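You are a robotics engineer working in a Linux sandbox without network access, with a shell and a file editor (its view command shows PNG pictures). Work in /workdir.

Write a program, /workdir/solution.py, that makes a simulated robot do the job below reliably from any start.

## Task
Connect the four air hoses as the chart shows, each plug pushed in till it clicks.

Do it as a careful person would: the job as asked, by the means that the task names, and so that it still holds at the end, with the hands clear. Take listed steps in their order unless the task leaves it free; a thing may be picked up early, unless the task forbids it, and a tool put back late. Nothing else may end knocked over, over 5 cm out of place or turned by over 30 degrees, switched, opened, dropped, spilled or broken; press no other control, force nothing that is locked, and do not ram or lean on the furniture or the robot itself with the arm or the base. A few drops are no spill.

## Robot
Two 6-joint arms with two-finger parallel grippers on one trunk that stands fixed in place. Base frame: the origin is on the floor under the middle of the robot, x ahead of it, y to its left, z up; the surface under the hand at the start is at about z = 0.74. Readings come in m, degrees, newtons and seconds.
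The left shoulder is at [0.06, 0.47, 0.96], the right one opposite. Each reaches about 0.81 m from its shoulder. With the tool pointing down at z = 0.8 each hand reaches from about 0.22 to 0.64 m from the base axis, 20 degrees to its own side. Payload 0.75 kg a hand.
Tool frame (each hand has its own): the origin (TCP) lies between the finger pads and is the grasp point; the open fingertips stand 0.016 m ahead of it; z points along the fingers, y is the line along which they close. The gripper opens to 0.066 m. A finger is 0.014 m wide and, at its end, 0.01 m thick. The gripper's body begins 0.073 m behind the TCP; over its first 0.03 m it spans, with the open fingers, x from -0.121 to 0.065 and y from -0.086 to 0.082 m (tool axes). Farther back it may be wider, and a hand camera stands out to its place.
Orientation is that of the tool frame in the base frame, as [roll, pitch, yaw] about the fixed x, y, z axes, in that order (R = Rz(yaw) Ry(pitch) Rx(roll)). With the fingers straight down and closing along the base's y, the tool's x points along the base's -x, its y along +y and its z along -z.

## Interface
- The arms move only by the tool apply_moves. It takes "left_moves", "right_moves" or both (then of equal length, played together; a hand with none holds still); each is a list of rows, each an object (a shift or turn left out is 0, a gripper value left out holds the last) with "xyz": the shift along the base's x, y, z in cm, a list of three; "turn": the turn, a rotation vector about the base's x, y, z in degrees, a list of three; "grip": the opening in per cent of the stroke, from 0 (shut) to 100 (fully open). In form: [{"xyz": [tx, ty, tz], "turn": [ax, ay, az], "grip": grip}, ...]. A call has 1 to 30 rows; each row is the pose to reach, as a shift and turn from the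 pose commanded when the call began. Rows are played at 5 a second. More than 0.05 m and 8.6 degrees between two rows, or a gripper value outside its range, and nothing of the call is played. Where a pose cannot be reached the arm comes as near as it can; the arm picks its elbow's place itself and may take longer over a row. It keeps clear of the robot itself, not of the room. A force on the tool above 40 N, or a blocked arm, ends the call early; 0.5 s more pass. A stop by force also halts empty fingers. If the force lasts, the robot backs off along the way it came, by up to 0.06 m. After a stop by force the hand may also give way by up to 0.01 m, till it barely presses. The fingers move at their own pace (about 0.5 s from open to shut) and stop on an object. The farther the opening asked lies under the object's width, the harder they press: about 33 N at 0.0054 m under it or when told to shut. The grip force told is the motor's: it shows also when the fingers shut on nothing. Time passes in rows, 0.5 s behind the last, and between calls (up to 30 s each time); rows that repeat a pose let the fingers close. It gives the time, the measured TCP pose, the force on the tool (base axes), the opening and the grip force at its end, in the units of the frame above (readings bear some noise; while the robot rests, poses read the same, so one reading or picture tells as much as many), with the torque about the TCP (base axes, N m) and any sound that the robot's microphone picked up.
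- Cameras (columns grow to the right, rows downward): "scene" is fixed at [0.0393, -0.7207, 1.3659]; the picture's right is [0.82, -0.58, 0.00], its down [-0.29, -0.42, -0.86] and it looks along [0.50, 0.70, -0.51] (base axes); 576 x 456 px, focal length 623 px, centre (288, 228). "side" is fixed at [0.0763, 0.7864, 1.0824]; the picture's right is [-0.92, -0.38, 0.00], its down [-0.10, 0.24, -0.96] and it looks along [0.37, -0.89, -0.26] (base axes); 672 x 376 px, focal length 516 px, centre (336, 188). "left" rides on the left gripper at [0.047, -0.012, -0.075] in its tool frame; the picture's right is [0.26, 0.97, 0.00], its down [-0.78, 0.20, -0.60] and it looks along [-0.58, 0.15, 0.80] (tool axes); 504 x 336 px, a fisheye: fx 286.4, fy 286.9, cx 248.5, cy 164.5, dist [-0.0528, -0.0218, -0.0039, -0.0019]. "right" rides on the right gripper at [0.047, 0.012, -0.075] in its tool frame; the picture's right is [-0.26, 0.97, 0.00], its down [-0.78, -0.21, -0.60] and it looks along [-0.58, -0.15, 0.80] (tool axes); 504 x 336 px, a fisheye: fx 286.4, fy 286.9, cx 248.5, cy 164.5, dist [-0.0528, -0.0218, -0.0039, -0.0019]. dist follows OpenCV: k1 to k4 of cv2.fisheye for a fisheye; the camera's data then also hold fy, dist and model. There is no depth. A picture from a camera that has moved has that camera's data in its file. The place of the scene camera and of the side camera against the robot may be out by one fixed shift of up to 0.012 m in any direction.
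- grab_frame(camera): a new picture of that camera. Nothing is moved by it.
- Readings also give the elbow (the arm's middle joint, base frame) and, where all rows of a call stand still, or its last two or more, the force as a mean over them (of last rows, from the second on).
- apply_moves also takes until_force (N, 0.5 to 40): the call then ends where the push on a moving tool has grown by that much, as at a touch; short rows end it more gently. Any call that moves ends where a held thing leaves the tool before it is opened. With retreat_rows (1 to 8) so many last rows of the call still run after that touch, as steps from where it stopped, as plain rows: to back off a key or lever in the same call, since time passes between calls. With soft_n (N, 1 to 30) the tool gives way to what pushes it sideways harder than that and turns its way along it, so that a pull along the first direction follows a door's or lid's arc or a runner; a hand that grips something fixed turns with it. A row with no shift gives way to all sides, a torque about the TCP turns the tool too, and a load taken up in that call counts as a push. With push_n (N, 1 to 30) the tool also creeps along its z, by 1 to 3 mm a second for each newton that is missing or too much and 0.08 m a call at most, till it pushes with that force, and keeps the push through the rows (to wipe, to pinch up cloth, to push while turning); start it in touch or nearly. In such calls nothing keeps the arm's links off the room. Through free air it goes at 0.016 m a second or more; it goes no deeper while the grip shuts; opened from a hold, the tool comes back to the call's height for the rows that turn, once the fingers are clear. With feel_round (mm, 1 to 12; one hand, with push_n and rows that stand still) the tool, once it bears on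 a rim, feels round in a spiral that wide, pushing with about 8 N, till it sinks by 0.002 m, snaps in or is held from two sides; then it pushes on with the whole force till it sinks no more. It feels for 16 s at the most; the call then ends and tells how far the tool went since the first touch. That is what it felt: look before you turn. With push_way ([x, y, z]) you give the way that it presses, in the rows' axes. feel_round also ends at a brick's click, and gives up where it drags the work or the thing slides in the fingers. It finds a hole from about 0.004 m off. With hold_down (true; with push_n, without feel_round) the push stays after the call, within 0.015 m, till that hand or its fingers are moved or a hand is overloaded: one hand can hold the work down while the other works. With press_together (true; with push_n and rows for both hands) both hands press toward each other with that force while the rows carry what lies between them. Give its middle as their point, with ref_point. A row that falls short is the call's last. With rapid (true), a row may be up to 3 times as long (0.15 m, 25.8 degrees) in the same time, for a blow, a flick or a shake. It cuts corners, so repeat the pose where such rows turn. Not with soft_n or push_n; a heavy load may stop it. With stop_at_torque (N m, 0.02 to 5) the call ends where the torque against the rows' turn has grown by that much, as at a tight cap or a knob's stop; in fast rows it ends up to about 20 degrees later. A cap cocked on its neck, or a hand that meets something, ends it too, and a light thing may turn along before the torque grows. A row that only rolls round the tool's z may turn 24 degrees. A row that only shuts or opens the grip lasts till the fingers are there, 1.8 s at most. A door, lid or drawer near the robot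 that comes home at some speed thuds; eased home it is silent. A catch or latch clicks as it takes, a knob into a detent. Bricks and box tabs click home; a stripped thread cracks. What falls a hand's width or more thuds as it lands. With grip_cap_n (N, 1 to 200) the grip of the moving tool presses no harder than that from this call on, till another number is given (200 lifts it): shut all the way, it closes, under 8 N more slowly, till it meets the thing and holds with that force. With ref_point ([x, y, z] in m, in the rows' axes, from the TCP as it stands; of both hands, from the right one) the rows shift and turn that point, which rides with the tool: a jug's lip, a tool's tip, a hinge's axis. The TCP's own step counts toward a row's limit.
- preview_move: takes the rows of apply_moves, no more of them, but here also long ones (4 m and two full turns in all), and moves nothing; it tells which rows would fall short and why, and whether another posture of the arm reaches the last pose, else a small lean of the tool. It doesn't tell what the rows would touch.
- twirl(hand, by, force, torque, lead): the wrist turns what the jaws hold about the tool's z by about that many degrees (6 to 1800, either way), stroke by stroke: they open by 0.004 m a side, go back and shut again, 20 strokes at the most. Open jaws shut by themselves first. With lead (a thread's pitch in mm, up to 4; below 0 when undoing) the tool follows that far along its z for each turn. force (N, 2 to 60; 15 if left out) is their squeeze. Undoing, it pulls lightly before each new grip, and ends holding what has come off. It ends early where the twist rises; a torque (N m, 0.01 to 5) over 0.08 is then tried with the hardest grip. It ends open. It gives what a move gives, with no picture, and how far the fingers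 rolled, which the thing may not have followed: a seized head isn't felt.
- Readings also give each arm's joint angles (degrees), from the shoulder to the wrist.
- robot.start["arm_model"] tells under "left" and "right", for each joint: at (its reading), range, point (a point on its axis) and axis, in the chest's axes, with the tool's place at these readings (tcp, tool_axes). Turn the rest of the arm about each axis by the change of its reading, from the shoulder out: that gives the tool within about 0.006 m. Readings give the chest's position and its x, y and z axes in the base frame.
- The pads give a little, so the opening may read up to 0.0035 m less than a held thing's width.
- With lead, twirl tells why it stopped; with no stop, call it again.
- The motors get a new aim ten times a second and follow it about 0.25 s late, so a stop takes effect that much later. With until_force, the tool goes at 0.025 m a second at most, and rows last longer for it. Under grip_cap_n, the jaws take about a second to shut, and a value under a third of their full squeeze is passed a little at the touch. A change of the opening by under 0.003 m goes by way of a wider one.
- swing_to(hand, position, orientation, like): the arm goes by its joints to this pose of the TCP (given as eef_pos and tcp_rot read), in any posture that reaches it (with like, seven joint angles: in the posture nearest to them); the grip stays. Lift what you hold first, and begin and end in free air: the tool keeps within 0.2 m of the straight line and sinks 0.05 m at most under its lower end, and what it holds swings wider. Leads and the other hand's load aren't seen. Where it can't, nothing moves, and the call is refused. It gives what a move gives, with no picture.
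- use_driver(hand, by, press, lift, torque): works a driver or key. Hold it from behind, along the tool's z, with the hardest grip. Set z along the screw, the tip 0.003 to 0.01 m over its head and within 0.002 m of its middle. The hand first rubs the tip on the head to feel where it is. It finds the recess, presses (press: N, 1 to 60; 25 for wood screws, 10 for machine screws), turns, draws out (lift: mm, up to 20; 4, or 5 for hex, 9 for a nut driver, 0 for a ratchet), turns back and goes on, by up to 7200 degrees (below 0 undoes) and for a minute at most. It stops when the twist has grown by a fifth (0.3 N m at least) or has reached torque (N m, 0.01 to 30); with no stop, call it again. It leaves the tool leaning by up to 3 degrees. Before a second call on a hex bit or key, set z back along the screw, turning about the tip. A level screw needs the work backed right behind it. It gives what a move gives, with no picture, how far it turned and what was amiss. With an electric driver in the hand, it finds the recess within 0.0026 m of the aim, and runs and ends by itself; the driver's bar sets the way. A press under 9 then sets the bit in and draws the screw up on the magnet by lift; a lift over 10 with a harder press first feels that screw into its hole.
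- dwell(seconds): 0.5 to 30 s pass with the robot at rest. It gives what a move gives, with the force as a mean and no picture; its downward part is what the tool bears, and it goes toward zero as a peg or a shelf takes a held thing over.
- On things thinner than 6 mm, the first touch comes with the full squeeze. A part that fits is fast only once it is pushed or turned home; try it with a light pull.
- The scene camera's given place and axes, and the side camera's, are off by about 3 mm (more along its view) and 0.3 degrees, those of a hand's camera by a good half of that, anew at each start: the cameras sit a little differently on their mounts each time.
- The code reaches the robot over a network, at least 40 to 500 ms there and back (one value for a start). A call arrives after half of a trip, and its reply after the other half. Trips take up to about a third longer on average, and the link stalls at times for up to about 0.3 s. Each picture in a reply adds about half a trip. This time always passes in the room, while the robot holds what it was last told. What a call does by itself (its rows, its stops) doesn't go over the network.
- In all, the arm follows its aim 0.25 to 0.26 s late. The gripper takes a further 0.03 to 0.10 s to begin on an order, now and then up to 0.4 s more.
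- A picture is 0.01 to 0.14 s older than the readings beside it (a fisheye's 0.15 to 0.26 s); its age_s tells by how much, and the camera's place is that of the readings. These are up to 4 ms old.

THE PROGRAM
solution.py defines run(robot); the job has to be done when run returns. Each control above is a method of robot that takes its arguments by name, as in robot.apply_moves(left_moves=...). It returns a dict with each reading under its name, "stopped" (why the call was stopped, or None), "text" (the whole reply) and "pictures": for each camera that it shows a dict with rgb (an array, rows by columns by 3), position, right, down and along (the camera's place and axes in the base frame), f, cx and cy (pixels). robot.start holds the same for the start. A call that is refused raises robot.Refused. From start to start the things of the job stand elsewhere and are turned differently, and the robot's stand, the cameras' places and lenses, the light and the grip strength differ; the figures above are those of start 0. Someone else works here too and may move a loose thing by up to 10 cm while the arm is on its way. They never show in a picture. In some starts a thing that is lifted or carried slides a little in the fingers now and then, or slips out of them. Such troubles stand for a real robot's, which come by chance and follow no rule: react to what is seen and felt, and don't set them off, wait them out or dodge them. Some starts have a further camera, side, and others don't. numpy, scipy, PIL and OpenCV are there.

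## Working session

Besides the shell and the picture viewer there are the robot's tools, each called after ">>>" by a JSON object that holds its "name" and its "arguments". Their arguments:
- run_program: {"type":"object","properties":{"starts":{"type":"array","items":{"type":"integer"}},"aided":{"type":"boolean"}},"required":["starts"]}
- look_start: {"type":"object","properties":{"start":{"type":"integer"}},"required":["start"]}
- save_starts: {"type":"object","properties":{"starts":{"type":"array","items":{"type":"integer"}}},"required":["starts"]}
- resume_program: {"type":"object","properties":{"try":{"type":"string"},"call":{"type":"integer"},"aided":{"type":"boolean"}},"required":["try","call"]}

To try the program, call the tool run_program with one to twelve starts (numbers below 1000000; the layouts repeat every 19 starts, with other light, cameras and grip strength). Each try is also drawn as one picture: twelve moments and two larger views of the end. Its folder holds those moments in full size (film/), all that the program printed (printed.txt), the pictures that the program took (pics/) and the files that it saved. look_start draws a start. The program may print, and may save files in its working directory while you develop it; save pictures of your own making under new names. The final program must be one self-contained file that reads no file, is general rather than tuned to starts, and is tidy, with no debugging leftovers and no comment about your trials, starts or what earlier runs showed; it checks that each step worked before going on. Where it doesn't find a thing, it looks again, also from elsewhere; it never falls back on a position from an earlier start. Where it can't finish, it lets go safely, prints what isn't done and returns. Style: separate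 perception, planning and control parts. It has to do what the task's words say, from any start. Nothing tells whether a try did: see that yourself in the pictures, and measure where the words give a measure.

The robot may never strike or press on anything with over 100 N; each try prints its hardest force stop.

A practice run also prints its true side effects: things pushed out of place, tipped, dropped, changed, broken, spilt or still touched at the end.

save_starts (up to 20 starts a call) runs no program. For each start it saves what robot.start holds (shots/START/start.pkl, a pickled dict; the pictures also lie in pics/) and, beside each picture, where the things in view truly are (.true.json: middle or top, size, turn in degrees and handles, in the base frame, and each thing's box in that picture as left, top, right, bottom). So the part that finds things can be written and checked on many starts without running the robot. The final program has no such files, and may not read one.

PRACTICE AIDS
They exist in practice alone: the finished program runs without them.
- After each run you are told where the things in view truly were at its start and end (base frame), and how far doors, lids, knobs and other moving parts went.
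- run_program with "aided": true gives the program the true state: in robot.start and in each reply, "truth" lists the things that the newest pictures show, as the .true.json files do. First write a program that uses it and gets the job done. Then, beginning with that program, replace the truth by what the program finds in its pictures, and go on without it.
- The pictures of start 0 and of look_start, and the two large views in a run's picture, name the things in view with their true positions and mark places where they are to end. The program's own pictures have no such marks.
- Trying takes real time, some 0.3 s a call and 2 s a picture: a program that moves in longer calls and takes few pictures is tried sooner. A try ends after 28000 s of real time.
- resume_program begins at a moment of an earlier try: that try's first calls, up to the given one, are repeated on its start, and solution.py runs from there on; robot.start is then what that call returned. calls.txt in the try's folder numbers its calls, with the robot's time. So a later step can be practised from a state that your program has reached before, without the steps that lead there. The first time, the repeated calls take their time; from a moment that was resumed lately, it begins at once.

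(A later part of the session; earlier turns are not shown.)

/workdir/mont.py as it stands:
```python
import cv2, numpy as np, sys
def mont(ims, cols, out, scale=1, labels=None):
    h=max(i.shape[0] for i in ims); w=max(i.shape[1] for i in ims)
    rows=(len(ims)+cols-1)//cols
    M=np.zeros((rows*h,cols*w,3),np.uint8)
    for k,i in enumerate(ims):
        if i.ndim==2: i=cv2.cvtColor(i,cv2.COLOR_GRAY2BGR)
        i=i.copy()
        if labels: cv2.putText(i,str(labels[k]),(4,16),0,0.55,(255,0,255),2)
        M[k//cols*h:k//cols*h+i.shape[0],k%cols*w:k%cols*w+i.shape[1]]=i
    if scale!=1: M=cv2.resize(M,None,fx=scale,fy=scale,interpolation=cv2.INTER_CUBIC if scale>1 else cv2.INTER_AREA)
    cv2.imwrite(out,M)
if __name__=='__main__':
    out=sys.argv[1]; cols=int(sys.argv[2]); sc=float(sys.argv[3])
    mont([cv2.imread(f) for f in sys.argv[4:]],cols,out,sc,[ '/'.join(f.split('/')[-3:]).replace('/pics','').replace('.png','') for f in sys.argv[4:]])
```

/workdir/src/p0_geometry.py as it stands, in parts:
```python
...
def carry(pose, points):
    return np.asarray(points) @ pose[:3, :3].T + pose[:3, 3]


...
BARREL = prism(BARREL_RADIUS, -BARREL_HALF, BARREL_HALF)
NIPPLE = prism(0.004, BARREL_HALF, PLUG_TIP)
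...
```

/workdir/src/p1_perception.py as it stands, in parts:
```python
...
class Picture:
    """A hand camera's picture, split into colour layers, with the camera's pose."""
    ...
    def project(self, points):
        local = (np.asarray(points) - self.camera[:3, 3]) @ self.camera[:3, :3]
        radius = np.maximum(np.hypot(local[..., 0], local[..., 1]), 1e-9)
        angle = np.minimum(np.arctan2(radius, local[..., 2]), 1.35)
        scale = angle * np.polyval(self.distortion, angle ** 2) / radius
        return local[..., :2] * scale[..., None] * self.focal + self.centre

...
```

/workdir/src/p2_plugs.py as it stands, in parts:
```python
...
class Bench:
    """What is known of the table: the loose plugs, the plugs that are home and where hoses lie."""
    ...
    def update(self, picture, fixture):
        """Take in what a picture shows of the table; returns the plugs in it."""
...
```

```bash
cd /workdir && for r in 010_start1 010_start9; do echo $r; grep "STEP\|PUSH\|PORTS\|!!\|LAY\|known" runs/$r/log.txt | cut -c1-250 | head -62; done
```

```text
010_start1
STEP #34 ('green', '(0.4756 -0.0896 0.7485) yaw 89.8 pitch 2.0', "(7, 'right', 0.031, 22, -14, 0) cost 2.2 crowd 0.0 direct 1")
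   known r1 0.453 0.230 0.748 -88 l1.8; g7 0.476 -0.090 0.749 90 l2.5; y6 0.425 0.044 0.748 87 l2.3; g3 0.420 -0.088 0.748 87 l2.5; b4 0.289 0.165 0.748 -66 l1.3; r5 0.404 0.237 0.748 -90 l1.7; y2 0.369 0.047 0.748 87 l1.2; b0 0.340 0.187 0.748 -64 l
  LAY (0.4400 -0.1800 0.7480) yaw 75.0 pitch 0.0
STEP #52 ('green', '(0.4453 -0.1779 0.7480) yaw 71.7 pitch -0.2', "(7, 'right', 0.024, 28, 0, 0) cost 0.6 crowd 0.0 direct 1")
   known g7 0.445 -0.178 0.748 72 l2.0; y6 0.423 0.042 0.748 85 l2.0; g3 0.421 -0.102 0.748 65 l2.5; b4 0.286 0.162 0.748 -67 l2.4; r5 0.402 0.237 0.748 -88 l2.5; y2 0.369 0.049 0.748 87 l2.0; b0 0.338 0.185 0.748 -66 l2.4; r1 0.458 0.237 0.748 -89 l
  PUSH True [12.62  0.66  1.24]
    #93 PORTS {7: np.float64(13.8)}
STEP #96 ('red', '(0.4598 0.2379 0.7479) yaw -87.9 pitch -1.5', "(1, 'left', 0.024, 16, 0, 180) cost 7.2 crowd 0.0 direct 0")
   known y6 0.425 0.041 0.748 86 l2.4; g3 0.421 -0.126 0.748 42 l2.5; b4 0.288 0.162 0.748 -67 l2.5; r5 0.404 0.237 0.748 -89 l2.1; y2 0.368 0.045 0.748 85 l2.4; b0 0.340 0.185 0.748 -67 l2.5; r1 0.460 0.238 0.748 -88 l2.0 stale []
  LAY (0.4000 0.3000 0.7480) yaw -75.0 pitch 0.0
STEP #119 ('red', '(0.4000 0.3000 0.7480) yaw -75.0 pitch 0.0', "(1, 'left', 0.028, 8, 28, 0) cost 14.2 crowd 2.5 direct 0")
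   known y6 0.426 0.042 0.748 86 l2.5; g3 0.421 -0.124 0.748 39 l2.5; b4 0.286 0.165 0.748 -67 l2.5; y2 0.369 0.046 0.748 86 l2.5; b0 0.340 0.187 0.748 -66 l2.2; r1 0.400 0.300 0.748 -75 l2.4; r5 0.406 0.310 0.748 -89 l2.4 stale [1]
!! the red plug isn't where it was
STEP #130 ('yellow', '(0.4266 0.0431 0.7478) yaw 86.1 pitch 0.4', "(6, 'right', 0.031, 28, 0, 0) cost 0.0 crowd 0.0 direct 1")
   known y6 0.427 0.043 0.748 86 l2.5; g3 0.419 -0.118 0.748 45 l2.2; b4 0.289 0.166 0.748 -67 l2.5; y2 0.370 0.047 0.748 87 l2.5; b0 0.341 0.188 0.748 -72 l2.1; r1 0.416 0.325 0.748 -86 l2.2 stale []
  PUSH True [13.26  0.48  0.96]
    #158 PORTS {6: np.float64(13.8)}
STEP #165 ('blue', '(0.3365 0.1851 0.7480) yaw -66.2 pitch 0.3', "(0, 'left', 0.031, 16, 0, 0) cost 1.1 crowd 0.5 direct 1")
   known g3 0.433 -0.119 0.748 33 l2.5; b4 0.285 0.162 0.748 -67 l2.4; b0 0.336 0.185 0.748 -66 l2.4; y2 0.365 0.005 0.748 75 l2.3; r1 0.407 0.297 0.748 -89 l1.0 stale []
  PUSH True [13.66 -0.43  0.64]
    #208 PORTS {0: np.float64(14.0)}
STEP #216 ('green', '(0.4332 -0.1191 0.7480) yaw 33.2 pitch -0.3', "(3, 'right', 0.031, 22, 0, 0) cost 4.3 crowd 0.0 direct 0")
   known g3 0.433 -0.119 0.748 33 l2.5; b4 0.286 0.162 0.748 -77 l2.4; y2 0.365 0.005 0.748 76 l2.3; r1 0.407 0.296 0.748 -90 l2.0 stale []
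  LAY (0.3600 0.0800 0.7480) yaw 25.0 pitch 0.0
STEP #238 ('green', '(0.3747 0.0803 0.7481) yaw 68.2 pitch -0.1', "(3, 'left', 0.031, 28, 0, 0) cost 0.0 crowd 0.0 direct 1")
   known g3 0.375 0.080 0.748 68 l2.1; b4 0.286 0.162 0.748 -77 l2.4; y2 0.365 0.006 0.748 75 l2.3; r1 0.406 0.297 0.748 -89 l2.5 stale []
  LAY (0.3600 0.0800 0.7480) yaw 0.0 pitch 0.0
STEP #294 ('green', '(0.3744 0.0717 0.7478) yaw 61.1 pitch -0.0', "(3, 'left', 0.024, 28, 0, 0) cost 0.6 crowd 0.0 direct 1")
   known g3 0.374 0.072 0.748 61 l2.4; b4 0.287 0.165 0.748 -77 l2.0; y2 0.366 0.004 0.748 75 l2.4; r1 0.412 0.314 0.748 -88 l2.5 stale []
  PUSH True [12.21 -0.09  1.14]
    #326 PORTS {3: np.float64(13.6)}
STEP #333 ('red', '(0.4125 0.3142 0.7478) yaw -86.5 pitch 0.1', "(1, 'left', 0.028, 28, 0, 0) cost 5.9 crowd 4.0 direct 1")
   known b4 0.287 0.162 0.748 -78 l2.5; y2 0.366 0.004 0.748 75 l2.4; r1 0.412 0.314 0.748 -87 l2.5 stale []
!! the red plug isn't where it was
STEP #345 ('red', '(0.4052 0.2970 0.7481) yaw -89.1 pitch -0.2', "(1, 'left', 0.031, 28, 0, 0) cost 1.8 crowd 1.8 direct 1")
   known b4 0.288 0.161 0.748 -77 l1.8; y2 0.364 0.004 0.748 76 l2.3; r1 0.405 0.297 0.748 -89 l1.0 stale []
!! the red plug isn't where it was
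STEP #358 ('red', '(0.4053 0.2972 0.7481) yaw -88.8 pitch -0.1', "(1, 'left', 0.031, 22, 0, 0) cost 3.3 crowd 2.3 direct 1")
   known b4 0.286 0.163 0.748 -77 l2.4; y2 0.365 0.004 0.748 75 l2.3; r1 0.405 0.297 0.748 -89 l2.2 stale []
!! the red plug isn't where it was
STEP #371 ('blue', '(0.2882 0.1607 0.7481) yaw -77.0 pitch -0.1', "(4, 'left', 0.031, 28, 0, 0) cost 0.5 crowd 0.5 direct 1")
   known b4 0.288 0.161 0.748 -77 l1.8; y2 0.365 0.004 0.748 76 l2.3; r1 0.405 0.298 0.748 -90 l2.5 stale []
  LAY (0.3000 0.1600 0.7480) yaw 0.0 pitch 0.0
STEP #427 ('blue', '(0.3040 0.1517 0.7477) yaw -65.4 pitch -0.4', "(4, 'left', 0.024, 16, 0, 0) cost 1.2 crowd 0.0 direct 1")
   known b4 0.304 0.152 0.748 -65 l2.0; y2 0.365 0.005 0.748 75 l2.4; r1 0.412 0.312 0.748 -88 l2.5 stale []
  LAY (0.3200 0.1600 0.7480) yaw 0.0 pitch 0.0
STEP #482 ('blue', '(0.3292 0.1558 0.7479) yaw -55.1 pitch -0.0', "(4, 'left', 0.031, 16, 0, 0) cost 1.3 crowd 0.0 direct 1")
   known b4 0.329 0.156 0.748 -55 l2.5; y2 0.366 0.005 0.748 75 l2.5; r1 0.412 0.320 0.748 -86 l2.2 stale []
  PUSH True [13.17  0.11  1.28]
    #509 PORTS {4: np.float64(13.7)}
STEP #516 ('yellow', '(0.3662 0.0049 0.7478) yaw 73.8 pitch 1.0', "(2, 'left', 0.028, 16, -14, 0) cost 7.7 crowd 4.0 direct 1")
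   known y2 0.366 0.005 0.748 74 l2.5; r1 0.412 0.320 0.748 -88 l2.1 stale []
  LAY (0.3200 0.0400 0.7480) yaw 50.0 pitch 0.0
STEP #538 ('yellow', '(0.3344 0.0553 0.7479) yaw 81.5 pitch 0.1', "(2, 'left', 0.031, 22, 0, 0) cost 0.3 crowd 0.0 direct 1")
   known y2 0.334 0.055 0.748 82 l2.4; r1 0.411 0.312 0.748 -88 l2.0 stale []
!! the yellow plug isn't where it was
STEP #551 ('red', '(0.4113 0.3120 0.7478) yaw -87.5 pitch -0.1', "(1, 'left', 0.028, 22, 0, 0) cost 6.9 crowd 4.0 direct 1")
   known y2 0.334 0.056 0.748 82 l2.4; r1 0.411 0.312 0.748 -88 l2.5 stale []
!! the red plug isn't where it was
STEP #563 ('yellow', '(0.3340 0.0525 0.7480) yaw 81.6 pitch -0.3', "(2, 'left', 0.028, 22, 0, 0) cost 3.4 crowd 1.2 direct 1")
   known y2 0.334 0.053 0.748 82 l2.1; r1 0.405 0.296 0.748 -90 l1.0 stale []
!! the yellow plug isn't where it was
010_start9
STEP #33 ('green', '(0.5246 -0.1263 0.7484) yaw 109.9 pitch 0.5', "(7, 'right', 0.031, 8, -21, 0) cost 8.6 crowd 0.0 direct 0")
   known g7 0.525 -0.126 0.748 110 l2.5; y6 0.475 -0.050 0.748 98 l1.8; g3 0.473 -0.146 0.749 109 l2.5; b0 0.403 0.018 0.748 -117 l1.5; b4 0.352 0.042 0.748 -115 l1.2; r1 0.464 0.109 0.748 -68 l2.1; y2 0.420 -0.059 0.748 100 l1.5; r5 0.415 0.094 0.74
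!! the right arm: stopped in row 4 (right hand): the held thing left the tool; the commanded pose is now the measured one
STEP #49 ('yellow', '(0.4760 -0.0500 0.7479) yaw 97.7 pitch -0.1', "(6, 'right', 0.031, 28, -7, 0) cost 0.7 crowd 0.0 direct 1")
   known g7 0.534 -0.125 0.748 108 l2.5; y6 0.476 -0.050 0.748 98 l1.7; g3 0.473 -0.146 0.748 109 l2.5; b0 0.409 0.025 0.748 -115 l2.1; b4 0.357 0.047 0.748 -113 l2.1; r1 0.468 0.113 0.748 -69 l2.1; y2 0.420 -0.059 0.748 100 l1.7; r5 0.416 0.093 0.74
  PUSH True [12.15 -0.11  0.43]
    #71 PORTS {6: np.float64(13.6)}
STEP #73 ('red', '(0.4682 0.1145 0.7481) yaw -70.4 pitch 0.1', "(1, 'left', 0.031, 28, 0, 0) cost 0.0 crowd 0.0 direct 1")
   known g7 0.532 -0.124 0.748 108 l2.1; g3 0.472 -0.145 0.748 109 l2.1; b0 0.406 0.024 0.748 -115 l2.2; b4 0.356 0.047 0.748 -113 l1.8; r1 0.468 0.115 0.748 -70 l2.3; r5 0.417 0.097 0.748 -69 l2.1; y2 0.430 -0.098 0.748 91 l1.0 stale []
  PUSH True [12.64  0.11  0.25]
    #106 PORTS {1: np.float64(13.5)}
STEP #109 ('blue', '(0.4070 0.0232 0.7477) yaw -114.6 pitch 0.3', "(0, 'left', 0.031, 28, 0, 0) cost 0.0 crowd 0.0 direct 1")
   known g7 0.532 -0.124 0.748 107 l1.9; g3 0.472 -0.145 0.748 108 l2.2; b0 0.407 0.023 0.748 -115 l1.8; b4 0.356 0.047 0.748 -114 l2.3; r5 0.416 0.094 0.748 -68 l2.4; y2 0.430 -0.099 0.748 90 l2.1 stale []
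  PUSH True [12.61  0.55  1.02]
    #136 PORTS {0: np.float64(13.4)}
STEP #139 ('green', '(0.5323 -0.1244 0.7481) yaw 106.9 pitch -0.2', "(7, 'right', 0.028, 28, 21, 180) cost 14.0 crowd 3.2 direct 0")
   known g7 0.532 -0.124 0.748 107 l1.9; g3 0.472 -0.145 0.748 109 l2.2; b4 0.357 0.047 0.748 -109 l2.4; r5 0.414 0.080 0.748 -55 l2.1; y2 0.430 -0.099 0.748 90 l2.2 stale []
!! the fingers closed to 12.6 mm, not on the green plug alone
STEP #150 ('green', '(0.5351 -0.1243 0.7479) yaw 107.6 pitch -0.1', "(7, 'right', 0.024, 8, 21, 180) cost 11.2 crowd 0.0 direct 0")
   known g7 0.535 -0.124 0.748 108 l2.4; g3 0.472 -0.146 0.748 108 l2.4; b4 0.357 0.049 0.748 -108 l2.0; r5 0.413 0.081 0.748 -54 l2.0; y2 0.430 -0.100 0.748 91 l2.5 stale []
  LAY (0.3800 -0.1600 0.7480) yaw 95.0 pitch 0.0
STEP #167 ('green', '(0.3819 -0.1514 0.7480) yaw 128.3 pitch -1.3', "(7, 'right', 0.024, 28, 0, 0) cost 0.6 crowd 0.0 direct 1")
   known g7 0.382 -0.151 0.748 128 l2.5; g3 0.468 -0.138 0.748 94 l2.4; b4 0.357 0.048 0.748 -110 l2.2; r5 0.414 0.083 0.748 -54 l2.4; y2 0.431 -0.102 0.748 82 l2.5 stale []
  LAY (0.3600 -0.1600 0.7480) yaw 95.0 pitch 0.0
STEP #191 ('green', '(0.3687 -0.1616 0.7480) yaw 128.1 pitch -0.6', "(7, 'right', 0.028, 28, 0, 0) cost 3.3 crowd 1.4 direct 1")
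   known g7 0.369 -0.162 0.748 128 l2.5; g3 0.454 -0.142 0.748 57 l2.0; b4 0.357 0.048 0.748 -111 l2.2; r5 0.414 0.082 0.748 -56 l2.4; y2 0.427 -0.098 0.748 59 l2.5 stale []
  PUSH True [10.04  0.45  0.36]
    #213 PORTS {7: np.float64(11.8)}
STEP #215 ('blue', '(0.3563 0.0480 0.7481) yaw -108.4 pitch 0.1', "(4, 'left', 0.031, 28, 0, 0) cost 0.8 crowd 0.0 direct 1")
   known g3 0.456 -0.129 0.748 64 l2.0; b4 0.356 0.048 0.748 -108 l2.2; r5 0.414 0.082 0.748 -55 l2.4; y2 0.426 -0.094 0.748 73 l2.5 stale []
  LAY (0.3600 0.0400 0.7480) yaw 0.0 pitch 0.0
STEP #266 ('blue', '(0.3706 0.0384 0.7476) yaw -62.8 pitch -0.4', "(4, 'left', 0.024, 28, 0, 0) cost 1.4 crowd 0.0 direct 1")
   known g3 0.455 -0.130 0.748 64 l2.0; b4 0.371 0.038 0.748 -63 l1.0; r5 0.414 0.080 0.748 -55 l2.5; y2 0.426 -0.096 0.748 73 l2.5 stale []
  LAY (0.4000 0.0200 0.7480) yaw 0.0 pitch 0.0
STEP #316 ('blue', '(0.4100 0.0197 0.7476) yaw -49.9 pitch -0.4', "(4, 'left', 0.028, 28, 0, 0) cost 2.0 crowd 0.0 direct 1")
   known g3 0.455 -0.129 0.748 64 l2.0; b4 0.410 0.020 0.748 -50 l1.0; r5 0.414 0.080 0.748 -55 l2.5; y2 0.425 -0.095 0.748 72 l2.5 stale []
  LAY (0.4000 0.0200 0.7480) yaw 0.0 pitch 0.0
STEP #366 ('blue', '(0.4061 0.0177 0.7477) yaw -51.4 pitch -0.2', "(4, 'left', 0.031, 28, -7, 0) cost 2.2 crowd 0.0 direct 1")
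   known g3 0.455 -0.129 0.748 65 l2.0; b4 0.406 0.018 0.748 -51 l1.0; r5 0.414 0.079 0.748 -56 l2.5; y2 0.426 -0.096 0.748 72 l2.4 stale []
  LAY (0.4000 0.0200 0.7480) yaw 0.0 pitch 0.0
STEP #416 ('blue', '(0.4076 0.0186 0.7477) yaw -49.1 pitch -0.5', "(4, 'right', 0.031, 22, 14, 0) cost 2.7 crowd 0.0 direct 1")
   known g3 0.455 -0.128 0.748 65 l2.0; b4 0.408 0.019 0.748 -49 l1.0; r5 0.414 0.080 0.748 -55 l2.5; y2 0.425 -0.094 0.748 73 l2.5 stale []
  LAY (0.4000 0.0200 0.7480) yaw -25.0 pitch 0.0
STEP #433 ('blue', '(0.4035 0.0157 0.7477) yaw -51.4 pitch -0.7', "(4, 'left', 0.024, 28, -7, 0) cost 2.8 crowd 0.0 direct 1")
   known g3 0.456 -0.129 0.748 66 l2.5; b4 0.403 0.016 0.748 -51 l2.5; r5 0.414 0.080 0.748 -57 l2.5; y2 0.426 -0.095 0.748 71 l2.5 stale []
  LAY (0.4000 0.0200 0.7480) yaw 0.0 pitch 0.0
STEP #484 ('blue', '(0.4093 0.0154 0.7477) yaw -49.7 pitch -0.3', "(4, 'left', 0.031, 28, 7, 0) cost 2.9 crowd 0.0 direct 1")
   known g3 0.456 -0.129 0.748 65 l2.0; b4 0.409 0.015 0.748 -50 l1.0; r5 0.415 0.079 0.748 -57 l2.5; y2 0.427 -0.095 0.748 72 l2.4 stale []
  LAY (0.4000 0.0200 0.7480) yaw 0.0 pitch 0.0
STEP #534 ('red', '(0.4140 0.0784 0.7476) yaw -57.0 pitch 0.0', "(5, 'left', 0.031, 28, 0, 0) cost 4.0 crowd 0.0 direct 0")
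   known g3 0.454 -0.129 0.748 64 l2.0; b4 0.407 0.014 0.748 -52 l1.0; r5 0.414 0.078 0.748 -57 l2.5; y2 0.425 -0.095 0.748 72 l2.5 stale []
  LAY (0.3800 -0.0400 0.7480) yaw 0.0 pitch 0.0
STEP #551 ('red', '(0.3889 -0.0499 0.7480) yaw -61.7 pitch 0.2', "(5, 'right', 0.031, 22, 0, 0) cost 0.3 crowd 0.0 direct 1")
   known g3 0.456 -0.129 0.748 65 l2.0; b4 0.408 0.013 0.748 -52 l2.0; r5 0.389 -0.050 0.748 -62 l1.0; y2 0.426 -0.096 0.748 70 l2.4 stale []
  PUSH True [12.14 -0.07  0.71]
    #594 PORTS {5: np.float64(13.7)}
STEP #596 ('green', '(0.4559 -0.1301 0.7480) yaw 64.1 pitch -0.9', "(3, 'right', 0.028, 28, 0, 0) cost 4.3 crowd 2.3 direct 1")
   known g3 0.456 -0.130 0.748 64 l2.5; b4 0.407 0.013 0.748 -55 l2.5; y2 0.427 -0.096 0.748 72 l2.5 stale []
  LAY (0.5000 -0.1200 0.7480) yaw 25.0 pitch 0.0
STEP #646 ('green', '(0.5034 -0.1168 0.7479) yaw 17.9 pitch -0.1', "(3, 'right', 0.031, 28, 0, 0) cost 0.8 crowd 0.0 direct 1")
   known g3 0.503 -0.117 0.748 18 l2.4; b4 0.406 0.015 0.748 -55 l2.5; y2 0.439 -0.088 0.748 68 l2.5 stale []
  LAY (0.5000 -0.1400 0.7480) yaw 0.0 pitch 0.0
```

View /workdir/runs/010_start9/film.png

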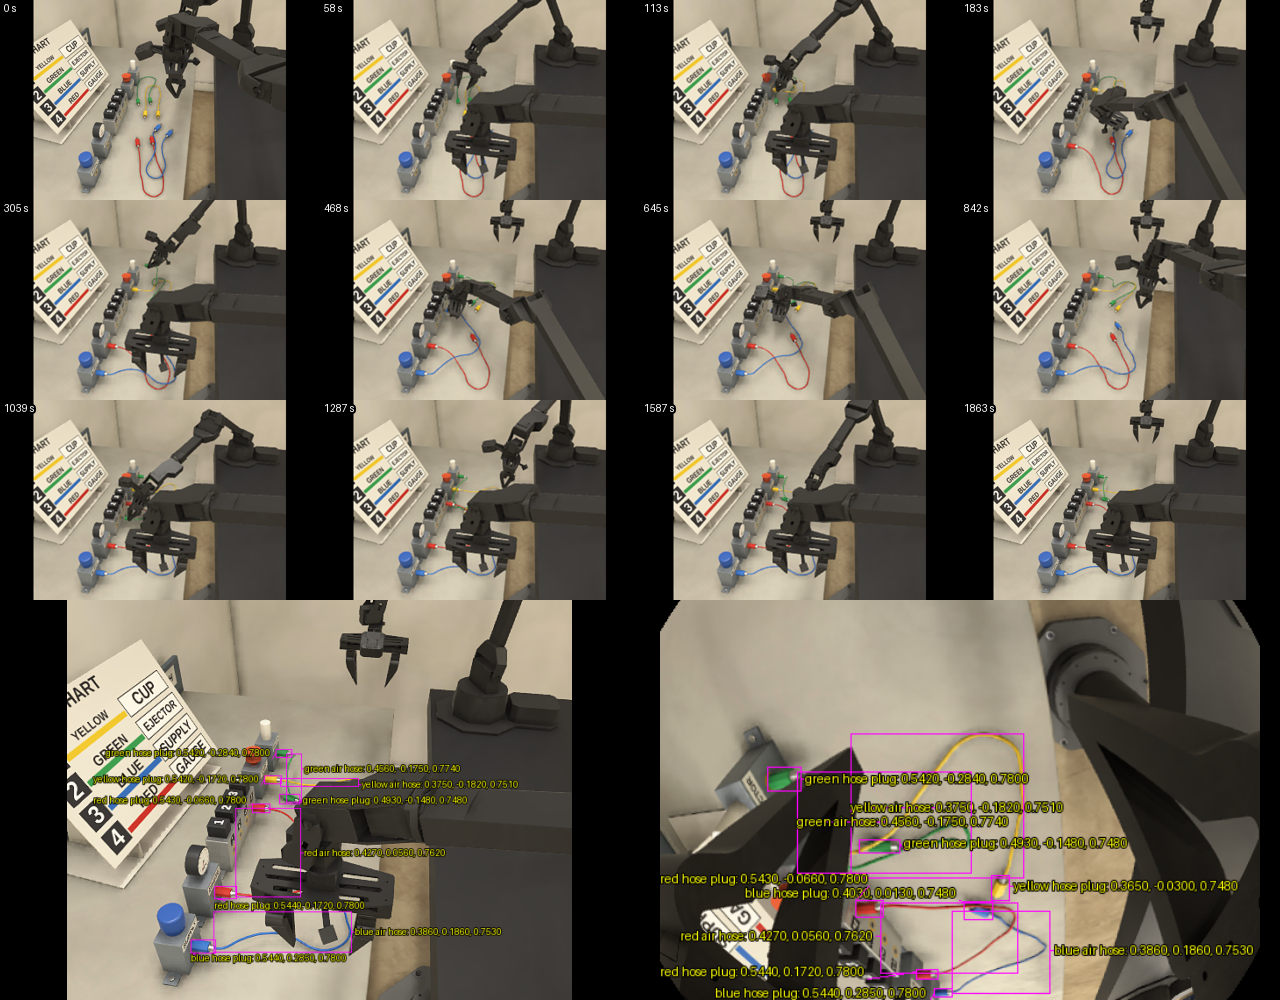

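```bash
cd /workdir && cat > t_view.py <<'EOF'
from t_rec import *
import json
from mont import mont
def state(run): return {s['n']:s for s in pickle.load(open(f'runs/{run}/state.pkl','rb'))}
def load(run,n,S=None):
    s=(S or state(run))[n]; f=f"runs/{run}/pics/{n:03d}_{s['hand']}"
    d=json.load(open(f+'.json')); d['rgb']=cv2.imread(f+'.png')[...,::-1].copy()
    return Picture(d,s['camera'],s['tool'],s['opening']),d['rgb'][...,::-1].copy(),s
def draw(im,pic,pose,col=(255,0,255),k=1):
    for P in (BARREL,NIPPLE):
        u=(pic.project(carry(pose,P))+0.5)*k-0.5; cv2.polylines(im,[cv2.convexHull(np.round(u*16).astype(np.int32))],True,col,1,cv2.LINE_AA,4)
if __name__=='__main__':
    ims=[];lab=[]
    for a in sys.argv[1:]:
        run,ns=a.split(':'); S=state(run)
        for n in ns.split(','):
            n=max(k for k in S if k<=int(n)); pic,im,s=load(run,n,S)
            if s['hold'] is None:
                b=Bench(); b.home=s['home']
                for p in b.update(pic,s['fixture']): draw(im,pic,p.pose)
            ims.append(im); lab.append(f'{run}#{n}')
    mont(ims,3 if len(ims)>4 else 2,'v/a.png',1,lab)
EOF
grep -n "!!" runs/010_start1/log.txt | head -9; for r in 010_start0 010_start1 010_start9; do awk '/REGARD/{g=$0} /grip 0 /{w=$0; getline; getline; getline; print substr(g,9,40), substr(w,1,32), $0}' runs/$r/log.txt | cut -c1-170 | head -32; done
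```

```text
198:!! the red plug isn't where it was
568:!! the red plug isn't where it was
589:!! the red plug isn't where it was
610:!! the red plug isn't where it was
924:!! the yellow plug isn't where it was
943:!! the red plug isn't where it was
968:!! the yellow plug isn't where it was
987:!! the red plug isn't where it was
1076:!! the red plug isn't where it was
 (7, 'right', 0.031, 28, -14, -15) cost        #40 grip 0 0.0155 F [-6.2      #42 held [-1.99  0.01 18.53] lean 29.5 yaw -0.7 firm False w 0.0155
 (7, 'right', 0.031, 28, 0, 0) cost 0.0        #58 grip 0 0.0155 F [-4.5      #60 held [-1.13 -0.16 10.83] lean 29.8 yaw -0.2 firm True w 0.0155
 (6, 'right', 0.031, 28, 0, 0) cost 0.0        #98 grip 0 0.0154 F [-3.9      #100 held [-0.59  0.18  9.7 ] lean 28.1 yaw 0.2 firm True w 0.0154
 (0, 'left', 0.031, 28, 0, 0) cost 0.0 c       #124 grip 0 0.0155 F [-2.6     #126 held [-0.2   0.43  8.95] lean 30.9 yaw 0.5 firm True w 0.0155
 (3, 'right', 0.031, 22, 0, 0) cost 0.7        #155 grip 0 0.0155 F [-6.5     #157 held [0.88 0.43 9.71] lean 24.8 yaw -0.3 firm True w 0.0155
 (3, 'right', 0.028, 35, 0, 0) cost 2.2        #207 grip 0 0.0157 F [-5.      #209 held [-2.48  0.07 16.4 ] lean 36.0 yaw -0.6 firm False w 0.0157
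 (1, 'left', 0.028, 8, 7, 0) cost 9.2 cr       #220 grip 0 0.0153 F [-8.1     #222 held [-2.35  0.64 15.62] lean 8.8 yaw -0.2 firm False w 0.0153
 (1, 'left', 0.031, 28, 0, 0) cost 0.0 c       #237 grip 0 0.0154 F [-9.2     #239 held [-2.42  0.44 11.42] lean 28.6 yaw 0.6 firm True w 0.0154
 (5, 'left', 0.031, 28, -7, 0) cost 1.5        #281 grip 0 0.0154 F [-1.7     #283 held [-1.3   0.31 13.22] lean 29.6 yaw 0.4 firm True w 0.0154
 (5, 'left', 0.024, 28, 0, 0) cost 1.4 c       #338 grip 0 0.0155 F [-4.8     #340 held [-1.94  0.49 11.34] lean 28.9 yaw 0.3 firm True w 0.0155
 (5, 'right', 0.031, 28, 14, 0) cost 1.9       #394 grip 0 0.0159 F [-10.     #396 held [-3.25 -0.3  18.07] lean 27.7 yaw -0.6 firm False w 0.0159
 (5, 'right', 0.024, 28, 7, 0) cost 1.3        #411 grip 0 0.0156 F [ -8.     #413 held [-2.88  0.03 13.48] lean 29.3 yaw -0.7 firm True w 0.0156
 (5, 'right', 0.031, 35, 0, 0) cost 1.7        #461 grip 0 0.0157 F [-3.4     #463 held [-2.52 -0.15 11.78] lean 35.3 yaw -1.5 firm True w 0.0157
 (5, 'left', 0.031, 28, 0, 0) cost 1.5 c       #512 grip 0 0.0154 F [-4.4     #514 held [-1.11  0.55 12.6 ] lean 29.6 yaw 0.3 firm True w 0.0154
 (5, 'right', 0.028, 28, 7, 0) cost 2.6        #563 grip 0 0.0155 F [ -6.     #565 held [-0.81 -0.52 20.81] lean 29.8 yaw -0.8 firm False w 0.0155
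 (5, 'right', 0.024, 28, 0, 0) cost 1.3        #578 grip 0 0.0155 F [-3.9     #580 held [-1.17 -0.1  11.84] lean 29.0 yaw -0.9 firm True w 0.0155
 (5, 'left', 0.028, 28, 0, 0) cost 2.0 c       #629 grip 0 0.0152 F [-2.2     #631 held [-1.97  0.82 18.8 ] lean 29.5 yaw 1.0 firm False w 0.0152
 (5, 'right', 0.031, 28, 7, 0) cost 2.1        #648 grip 0 0.0155 F [ -6.     #650 held [-1.27  0.06 13.6 ] lean 28.7 yaw -0.4 firm True w 0.0155
 (4, 'left', 0.031, 35, 0, 0) cost 0.3 c       #678 grip 0 0.0153 F [-3.1     #680 held [-1.75  0.65 12.96] lean 36.2 yaw -0.0 firm True w 0.0153
 (2, 'right', 0.031, 35, 0, 0) cost 3.0        #733 grip 0 0.0156 F [-2.3     #735 held [ 0.41 -0.28 12.96] lean 35.5 yaw 0.0 firm True w 0.0155
 (2, 'left', 0.031, 28, 0, 0) cost 0.0 c       #784 grip 0 0.0154 F [-4.      #786 held [-1.18  0.74 13.44] lean 29.1 yaw -0.4 firm True w 0.0154
 (2, 'left', 0.024, 28, 0, 0) cost 0.6 c       #808 grip 0 0.0156 F [-9.3     #810 held [-2.25  0.82 14.5 ] lean 27.6 yaw -1.0 firm True w 0.0156
 (2, 'left', 0.031, 22, 0, 0) cost 1.0 c       #859 grip 0 0.0155 F [-6.1     #861 held [-2.67  0.59 13.62] lean 23.6 yaw -0.0 firm True w 0.0155
 (2, 'right', 0.031, 35, 0, 0) cost 1.2        #909 grip 0 0.0155 F [-1.7     #911 held [-0.92 -0.3  14.04] lean 37.1 yaw -0.9 firm True w 0.0155
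 (2, 'left', 0.028, 28, 0, 0) cost 1.2 c       #959 grip 0 0.0154 F [-6.2     #961 held [-2.1   0.8  17.49] lean 28.7 yaw 0.6 firm False w 0.0154
 (2, 'left', 0.024, 22, 0, 0) cost 1.6 c       #976 grip 0 0.0155 F [-8.2     #978 held [-0.78  0.61 12.5 ] lean 24.8 yaw 0.7 firm True w 0.0155
 (2, 'left', 0.031, 35, 0, 0) cost 1.8 c       #1027 grip 0 0.0156 F [ 0.     #1029 held [-2.19  0.96 15.74] lean 33.9 yaw -0.7 firm False w 0.0156
 (2, 'right', 0.024, 35, 0, 0) cost 1.8        #1043 grip 0 0.0157 F [ -7     #1045 held [-2.26 -0.4  13.84] lean 36.6 yaw -0.3 firm True w 0.0157
 (2, 'right', 0.031, 28, 0, 0) cost 2.0        #1092 grip 0 0.0155 F [ -6     #1094 held [-0.73 -0.12 12.42] lean 30.4 yaw -0.7 firm True w 0.0154
 (4, 'left', 0.028, 35, -7, 0) cost 3.4        #1118 grip 0 0.015 F [-4.5     #1120 held [-2.32  1.03 21.21] lean 36.3 yaw 0.8 firm False w 0.0157
 (4, 'left', 0.024, 35, 0, 0) cost 2.7 c       #1136 grip 0 0.0158 F [-2.     #1138 held [-2.72  0.85 13.07] lean 35.0 yaw -0.5 firm True w 0.0158
 (4, 'left', 0.024, 28, 0, 0) cost 1.0 c       #1159 grip 0 0.0157 F [-4.     #1161 held [-1.41  0.42 11.96] lean 30.1 yaw 0.8 firm True w 0.0157
 (7, 'right', 0.031, 22, -14, 0) cost 2.       #40 grip 0 0.0157 F [-5.7      #42 held [-1.63  0.15 15.53] lean 21.5 yaw 0.2 firm False w 0.0157
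 (7, 'right', 0.024, 28, 0, 0) cost 0.6        #58 grip 0 0.0156 F [-5.5      #60 held [-1.42  0.24 10.01] lean 28.2 yaw 0.3 firm True w 0.0156
 (1, 'left', 0.031, 16, 0, 180) cost 6.6       #102 grip 0 0.0155 F [ 4.1     #104 held [2.32 0.57 5.62] lean -159.6 yaw -1.2 firm True w 0.0155
 (6, 'right', 0.031, 28, 0, 0) cost 0.0        #137 grip 0 0.0156 F [ -9.     #139 held [-2.71  0.35 11.49] lean 27.1 yaw -0.5 firm True w 0.0156
 (0, 'left', 0.031, 16, 0, 0) cost 0.6 c       #172 grip 0 0.0157 F [-3.      #174 held [-1.34  0.52  7.1 ] lean 17.9 yaw 0.2 firm True w 0.016
 (3, 'right', 0.031, 22, 0, 0) cost 4.3        #222 grip 0 0.0153 F [-6.4     #224 held [-0.17  0.52  8.72] lean 23.3 yaw 0.1 firm True w 0.0153
 (3, 'left', 0.031, 28, 0, 0) cost 0.0 c       #245 grip 0 0.0155 F [-1.6     #247 held [0.09 0.38 6.9 ] lean 28.7 yaw -1.0 firm True w 0.0155
 (3, 'left', 0.024, 28, 0, 0) cost 0.6 c       #300 grip 0 0.0156 F [  5.     #302 held [-0.78  0.64  7.79] lean 28.9 yaw 0.2 firm True w 0.0156
 (4, 'left', 0.031, 28, 0, 0) cost 0.0 c       #378 grip 0 0.0156 F [-4.3     #380 held [-0.92  0.38  8.23] lean 30.3 yaw 0.4 firm True w 0.0156
 (4, 'left', 0.024, 16, 0, 0) cost 1.2 c       #433 grip 0 0.0154 F [-1.5     #435 held [-0.79  0.43  8.14] lean 19.8 yaw -0.1 firm True w 0.0154
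 (4, 'left', 0.031, 16, 0, 0) cost 1.3 c       #488 grip 0 0.0154 F [-2.8     #490 held [-2.36  0.66  9.34] lean 17.6 yaw -0.2 firm True w 0.0154
 (2, 'left', 0.028, 16, -14, 0) cost 7.7       #522 grip 0 0.0158 F [0.1      #524 held [-4.06  1.03 16.23] lean 16.9 yaw 1.2 firm False w 0.0157
 (2, 'left', 0.031, 16, 0, 0) cost 3.1 c       #596 grip 0 0.0154 F [-0.2     #598 held [-1.76  0.77  9.44] lean 18.4 yaw 1.1 firm True w 0.0154
 (7, 'right', 0.031, 28, 21, 180) cost 9       #42 grip 0 0.0147 F [ -9.4       #46 r t=81 [499.67 -98.94 820.14] miss [-0.14  3.56  2.13] bias [-0.14 -0.08  0.4  -0.29 -
 (6, 'right', 0.031, 28, -7, 0) cost 0.7       #55 grip 0 0.0155 F [-9.6      #57 held [-1.35  0.38 12.44] lean 28.5 yaw -0.1 firm True w 0.0155
 (1, 'left', 0.031, 28, 0, 0) cost 0.0 c       #80 grip 0 0.0158 F [-3.       #82 held [-0.86  0.41  8.09] lean 29.6 yaw 1.2 firm True w 0.0157
 (0, 'left', 0.031, 28, 0, 0) cost 0.0 c       #115 grip 0 0.0157 F [-9.4     #117 held [-0.17  0.33  9.77] lean 30.5 yaw 0.6 firm True w 0.0157
 (7, 'right', 0.028, 28, 21, 180) cost 1       #146 grip 0 0.0126 F [-1.3       #148 r t=246 [501.42 -98.43 804.45] miss [-1.18  2.98  1.1 ] bias [-0.04 -0.13  0.48 -0.4 
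 (7, 'right', 0.024, 8, 21, 180) cost 11       #156 grip 0 0.0163 F [-10.     #158 held [ 1.2  -0.04 15.6 ] lean -172.4 yaw 1.5 firm False w 0.016
 (7, 'right', 0.024, 28, 0, 0) cost 0.6        #173 grip 0 0.0155 F [-1.4     #175 held [-2.2   0.38  6.67] lean 40.4 yaw 0.2 firm True w 0.0155
 (7, 'right', 0.028, 28, 0, 0) cost 5.6        #197 grip 0 0.0154 F [-6.1     #199 held [-1.08  0.39 11.93] lean 36.9 yaw 0.3 firm True w 0.0154
 (4, 'left', 0.031, 28, 0, 0) cost 0.8 c       #222 grip 0 0.0156 F [-4.      #224 held [-0.52  0.36  9.35] lean 30.2 yaw 0.5 firm True w 0.0156
 (4, 'left', 0.024, 28, 0, 0) cost 1.4 c       #272 grip 0 0.0156 F [-4.6     #274 held [-0.74  0.32  8.59] lean 31.6 yaw -0.5 firm True w 0.0156
 (4, 'left', 0.028, 28, 0, 0) cost 2.0 c       #322 grip 0 0.0154 F [-6.9     #324 held [-1.68  0.51 14.02] lean 30.9 yaw 0.4 firm True w 0.0154
 (4, 'left', 0.031, 28, -7, 0) cost 2.2        #372 grip 0 0.0157 F [-2.8     #374 held [-0.32  0.46 11.74] lean 30.9 yaw -0.2 firm True w 0.0157
 (4, 'right', 0.031, 22, 14, 0) cost 2.7       #423 grip 0 0.0162 F [1.7      #425 held [-3.63 -0.35 18.18] lean 23.9 yaw -2.0 firm False w 0.0161
 (4, 'left', 0.024, 28, -7, 0) cost 2.8        #440 grip 0 0.0158 F [-6.6     #442 held [-1.32  0.51 11.44] lean 30.4 yaw 0.7 firm True w 0.0158
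 (4, 'left', 0.031, 28, 7, 0) cost 2.9 c       #490 grip 0 0.0154 F [-0.9     #492 held [-0.03  0.54 10.44] lean 31.0 yaw 1.0 firm True w 0.0154
 (5, 'left', 0.031, 28, 0, 0) cost 4.0 c       #540 grip 0 0.0154 F [-4.6     #542 held [-1.33  0.76 10.2 ] lean 27.6 yaw -0.1 firm True w 0.0154
 (5, 'right', 0.031, 22, 0, 0) cost 0.3        #558 grip 0 0.0158 F [-5.3     #560 held [-2.11  0.37  8.67] lean 23.9 yaw 0.2 firm True w 0.0158
 (3, 'right', 0.031, 28, 0, 0) cost 2.2        #602 grip 0 0.0156 F [-2.3     #604 held [-0.39  0.38 10.29] lean 29.3 yaw -0.2 firm True w 0.0156
 (3, 'right', 0.031, 28, 0, 0) cost 0.8        #652 grip 0 0.0154 F [-6.      #654 held [-0.3   0.6   9.71] lean 30.9 yaw -0.4 firm True w 0.0154
 (3, 'right', 0.028, 22, 14, 0) cost 5.4       #704 grip 0 0.0158 F [-3.      #706 held [-3.71 -0.11 20.21] lean 18.5 yaw -1.3 firm False w 0.0159
 (3, 'right', 0.031, 28, 7, 45) cost 12.       #721 grip 0 0.0165 F [-21.     #723 held [ 3.63 -1.32 18.46] lean 11.0 yaw -0.0 firm False w 0.0166
 (2, 'right', 0.028, 28, 0, 0) cost 9.2        #733 grip 0 0.0038 F [-3.6       #735 r t=1180 [ 440.16 -113.11  812.8 ] miss [0.56 0.42 1.31] bias [ 0.08  0.13  0.08  0.2
 (2, 'right', 0.024, 22, 0, 0) cost 9.5        #743 grip 0 0.016 F [-6.9      #745 held [ 1.98  0.03 16.89] lean 24.9 yaw -1.4 firm False w 0.0159
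 (2, 'right', 0.028, 22, 0, 0) cost 10.1       #760 grip 0 0.0182 F [-4.6       #762 r t=1239 [382.71 -83.14 805.77] miss [0.25 1.45 0.71] bias [-0.21 -0.14  0.54  0.84 -
 (3, 'right', 0.024, 28, 0, 0) cost 1.4        #770 grip 0 0.0156 F [-9.6     #772 held [-1.5   0.51  9.61] lean 29.9 yaw 0.6 firm True w 0.0156
 (2, 'right', 0.028, 16, 0, 0) cost 11.2       #799 grip 0 0.0156 F [-11.     #801 held [-0.84  0.55  8.18] lean 29.0 yaw -0.7 firm True w 0.0155
 (2, 'right', 0.031, 16, 0, 0) cost 8.5        #815 grip 0 0.0156 F [ 0.6     #817 held [-1.07  0.44  8.97] lean 18.0 yaw -0.3 firm True w 0.0156
 (2, 'left', 0.031, 16, -14, 0) cost 3.0       #833 grip 0 0.0163 F [-7.9     #835 held [-1.86  0.9  15.28] lean 16.2 yaw 0.7 firm False w 0.0157
 (2, 'left', 0.024, 16, -14, 0) cost 3.6       #851 grip 0 0.0164 F [  5.     #853 held [-2.68  0.57 14.87] lean 15.2 yaw -0.1 firm False w 0.0157
 (2, 'left', 0.028, 16, -14, 0) cost 4.2       #868 grip 0 0.0155 F [-4.5     #870 held [-2.58  0.86 17.63] lean 15.4 yaw 0.2 firm False w 0.0155
 (2, 'left', 0.031, 16, -14, 0) cost 4.7       #885 grip 0 0.0159 F [-2.3     #887 held [-1.88  0.97 16.03] lean 15.6 yaw 0.7 firm False w 0.0154
 (2, 'right', 0.031, 22, 0, 0) cost 5.0        #901 grip 0 0.0157 F [-6.2     #903 held [-0.81  0.3   9.47] lean 23.9 yaw -0.1 firm True w 0.0157
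```

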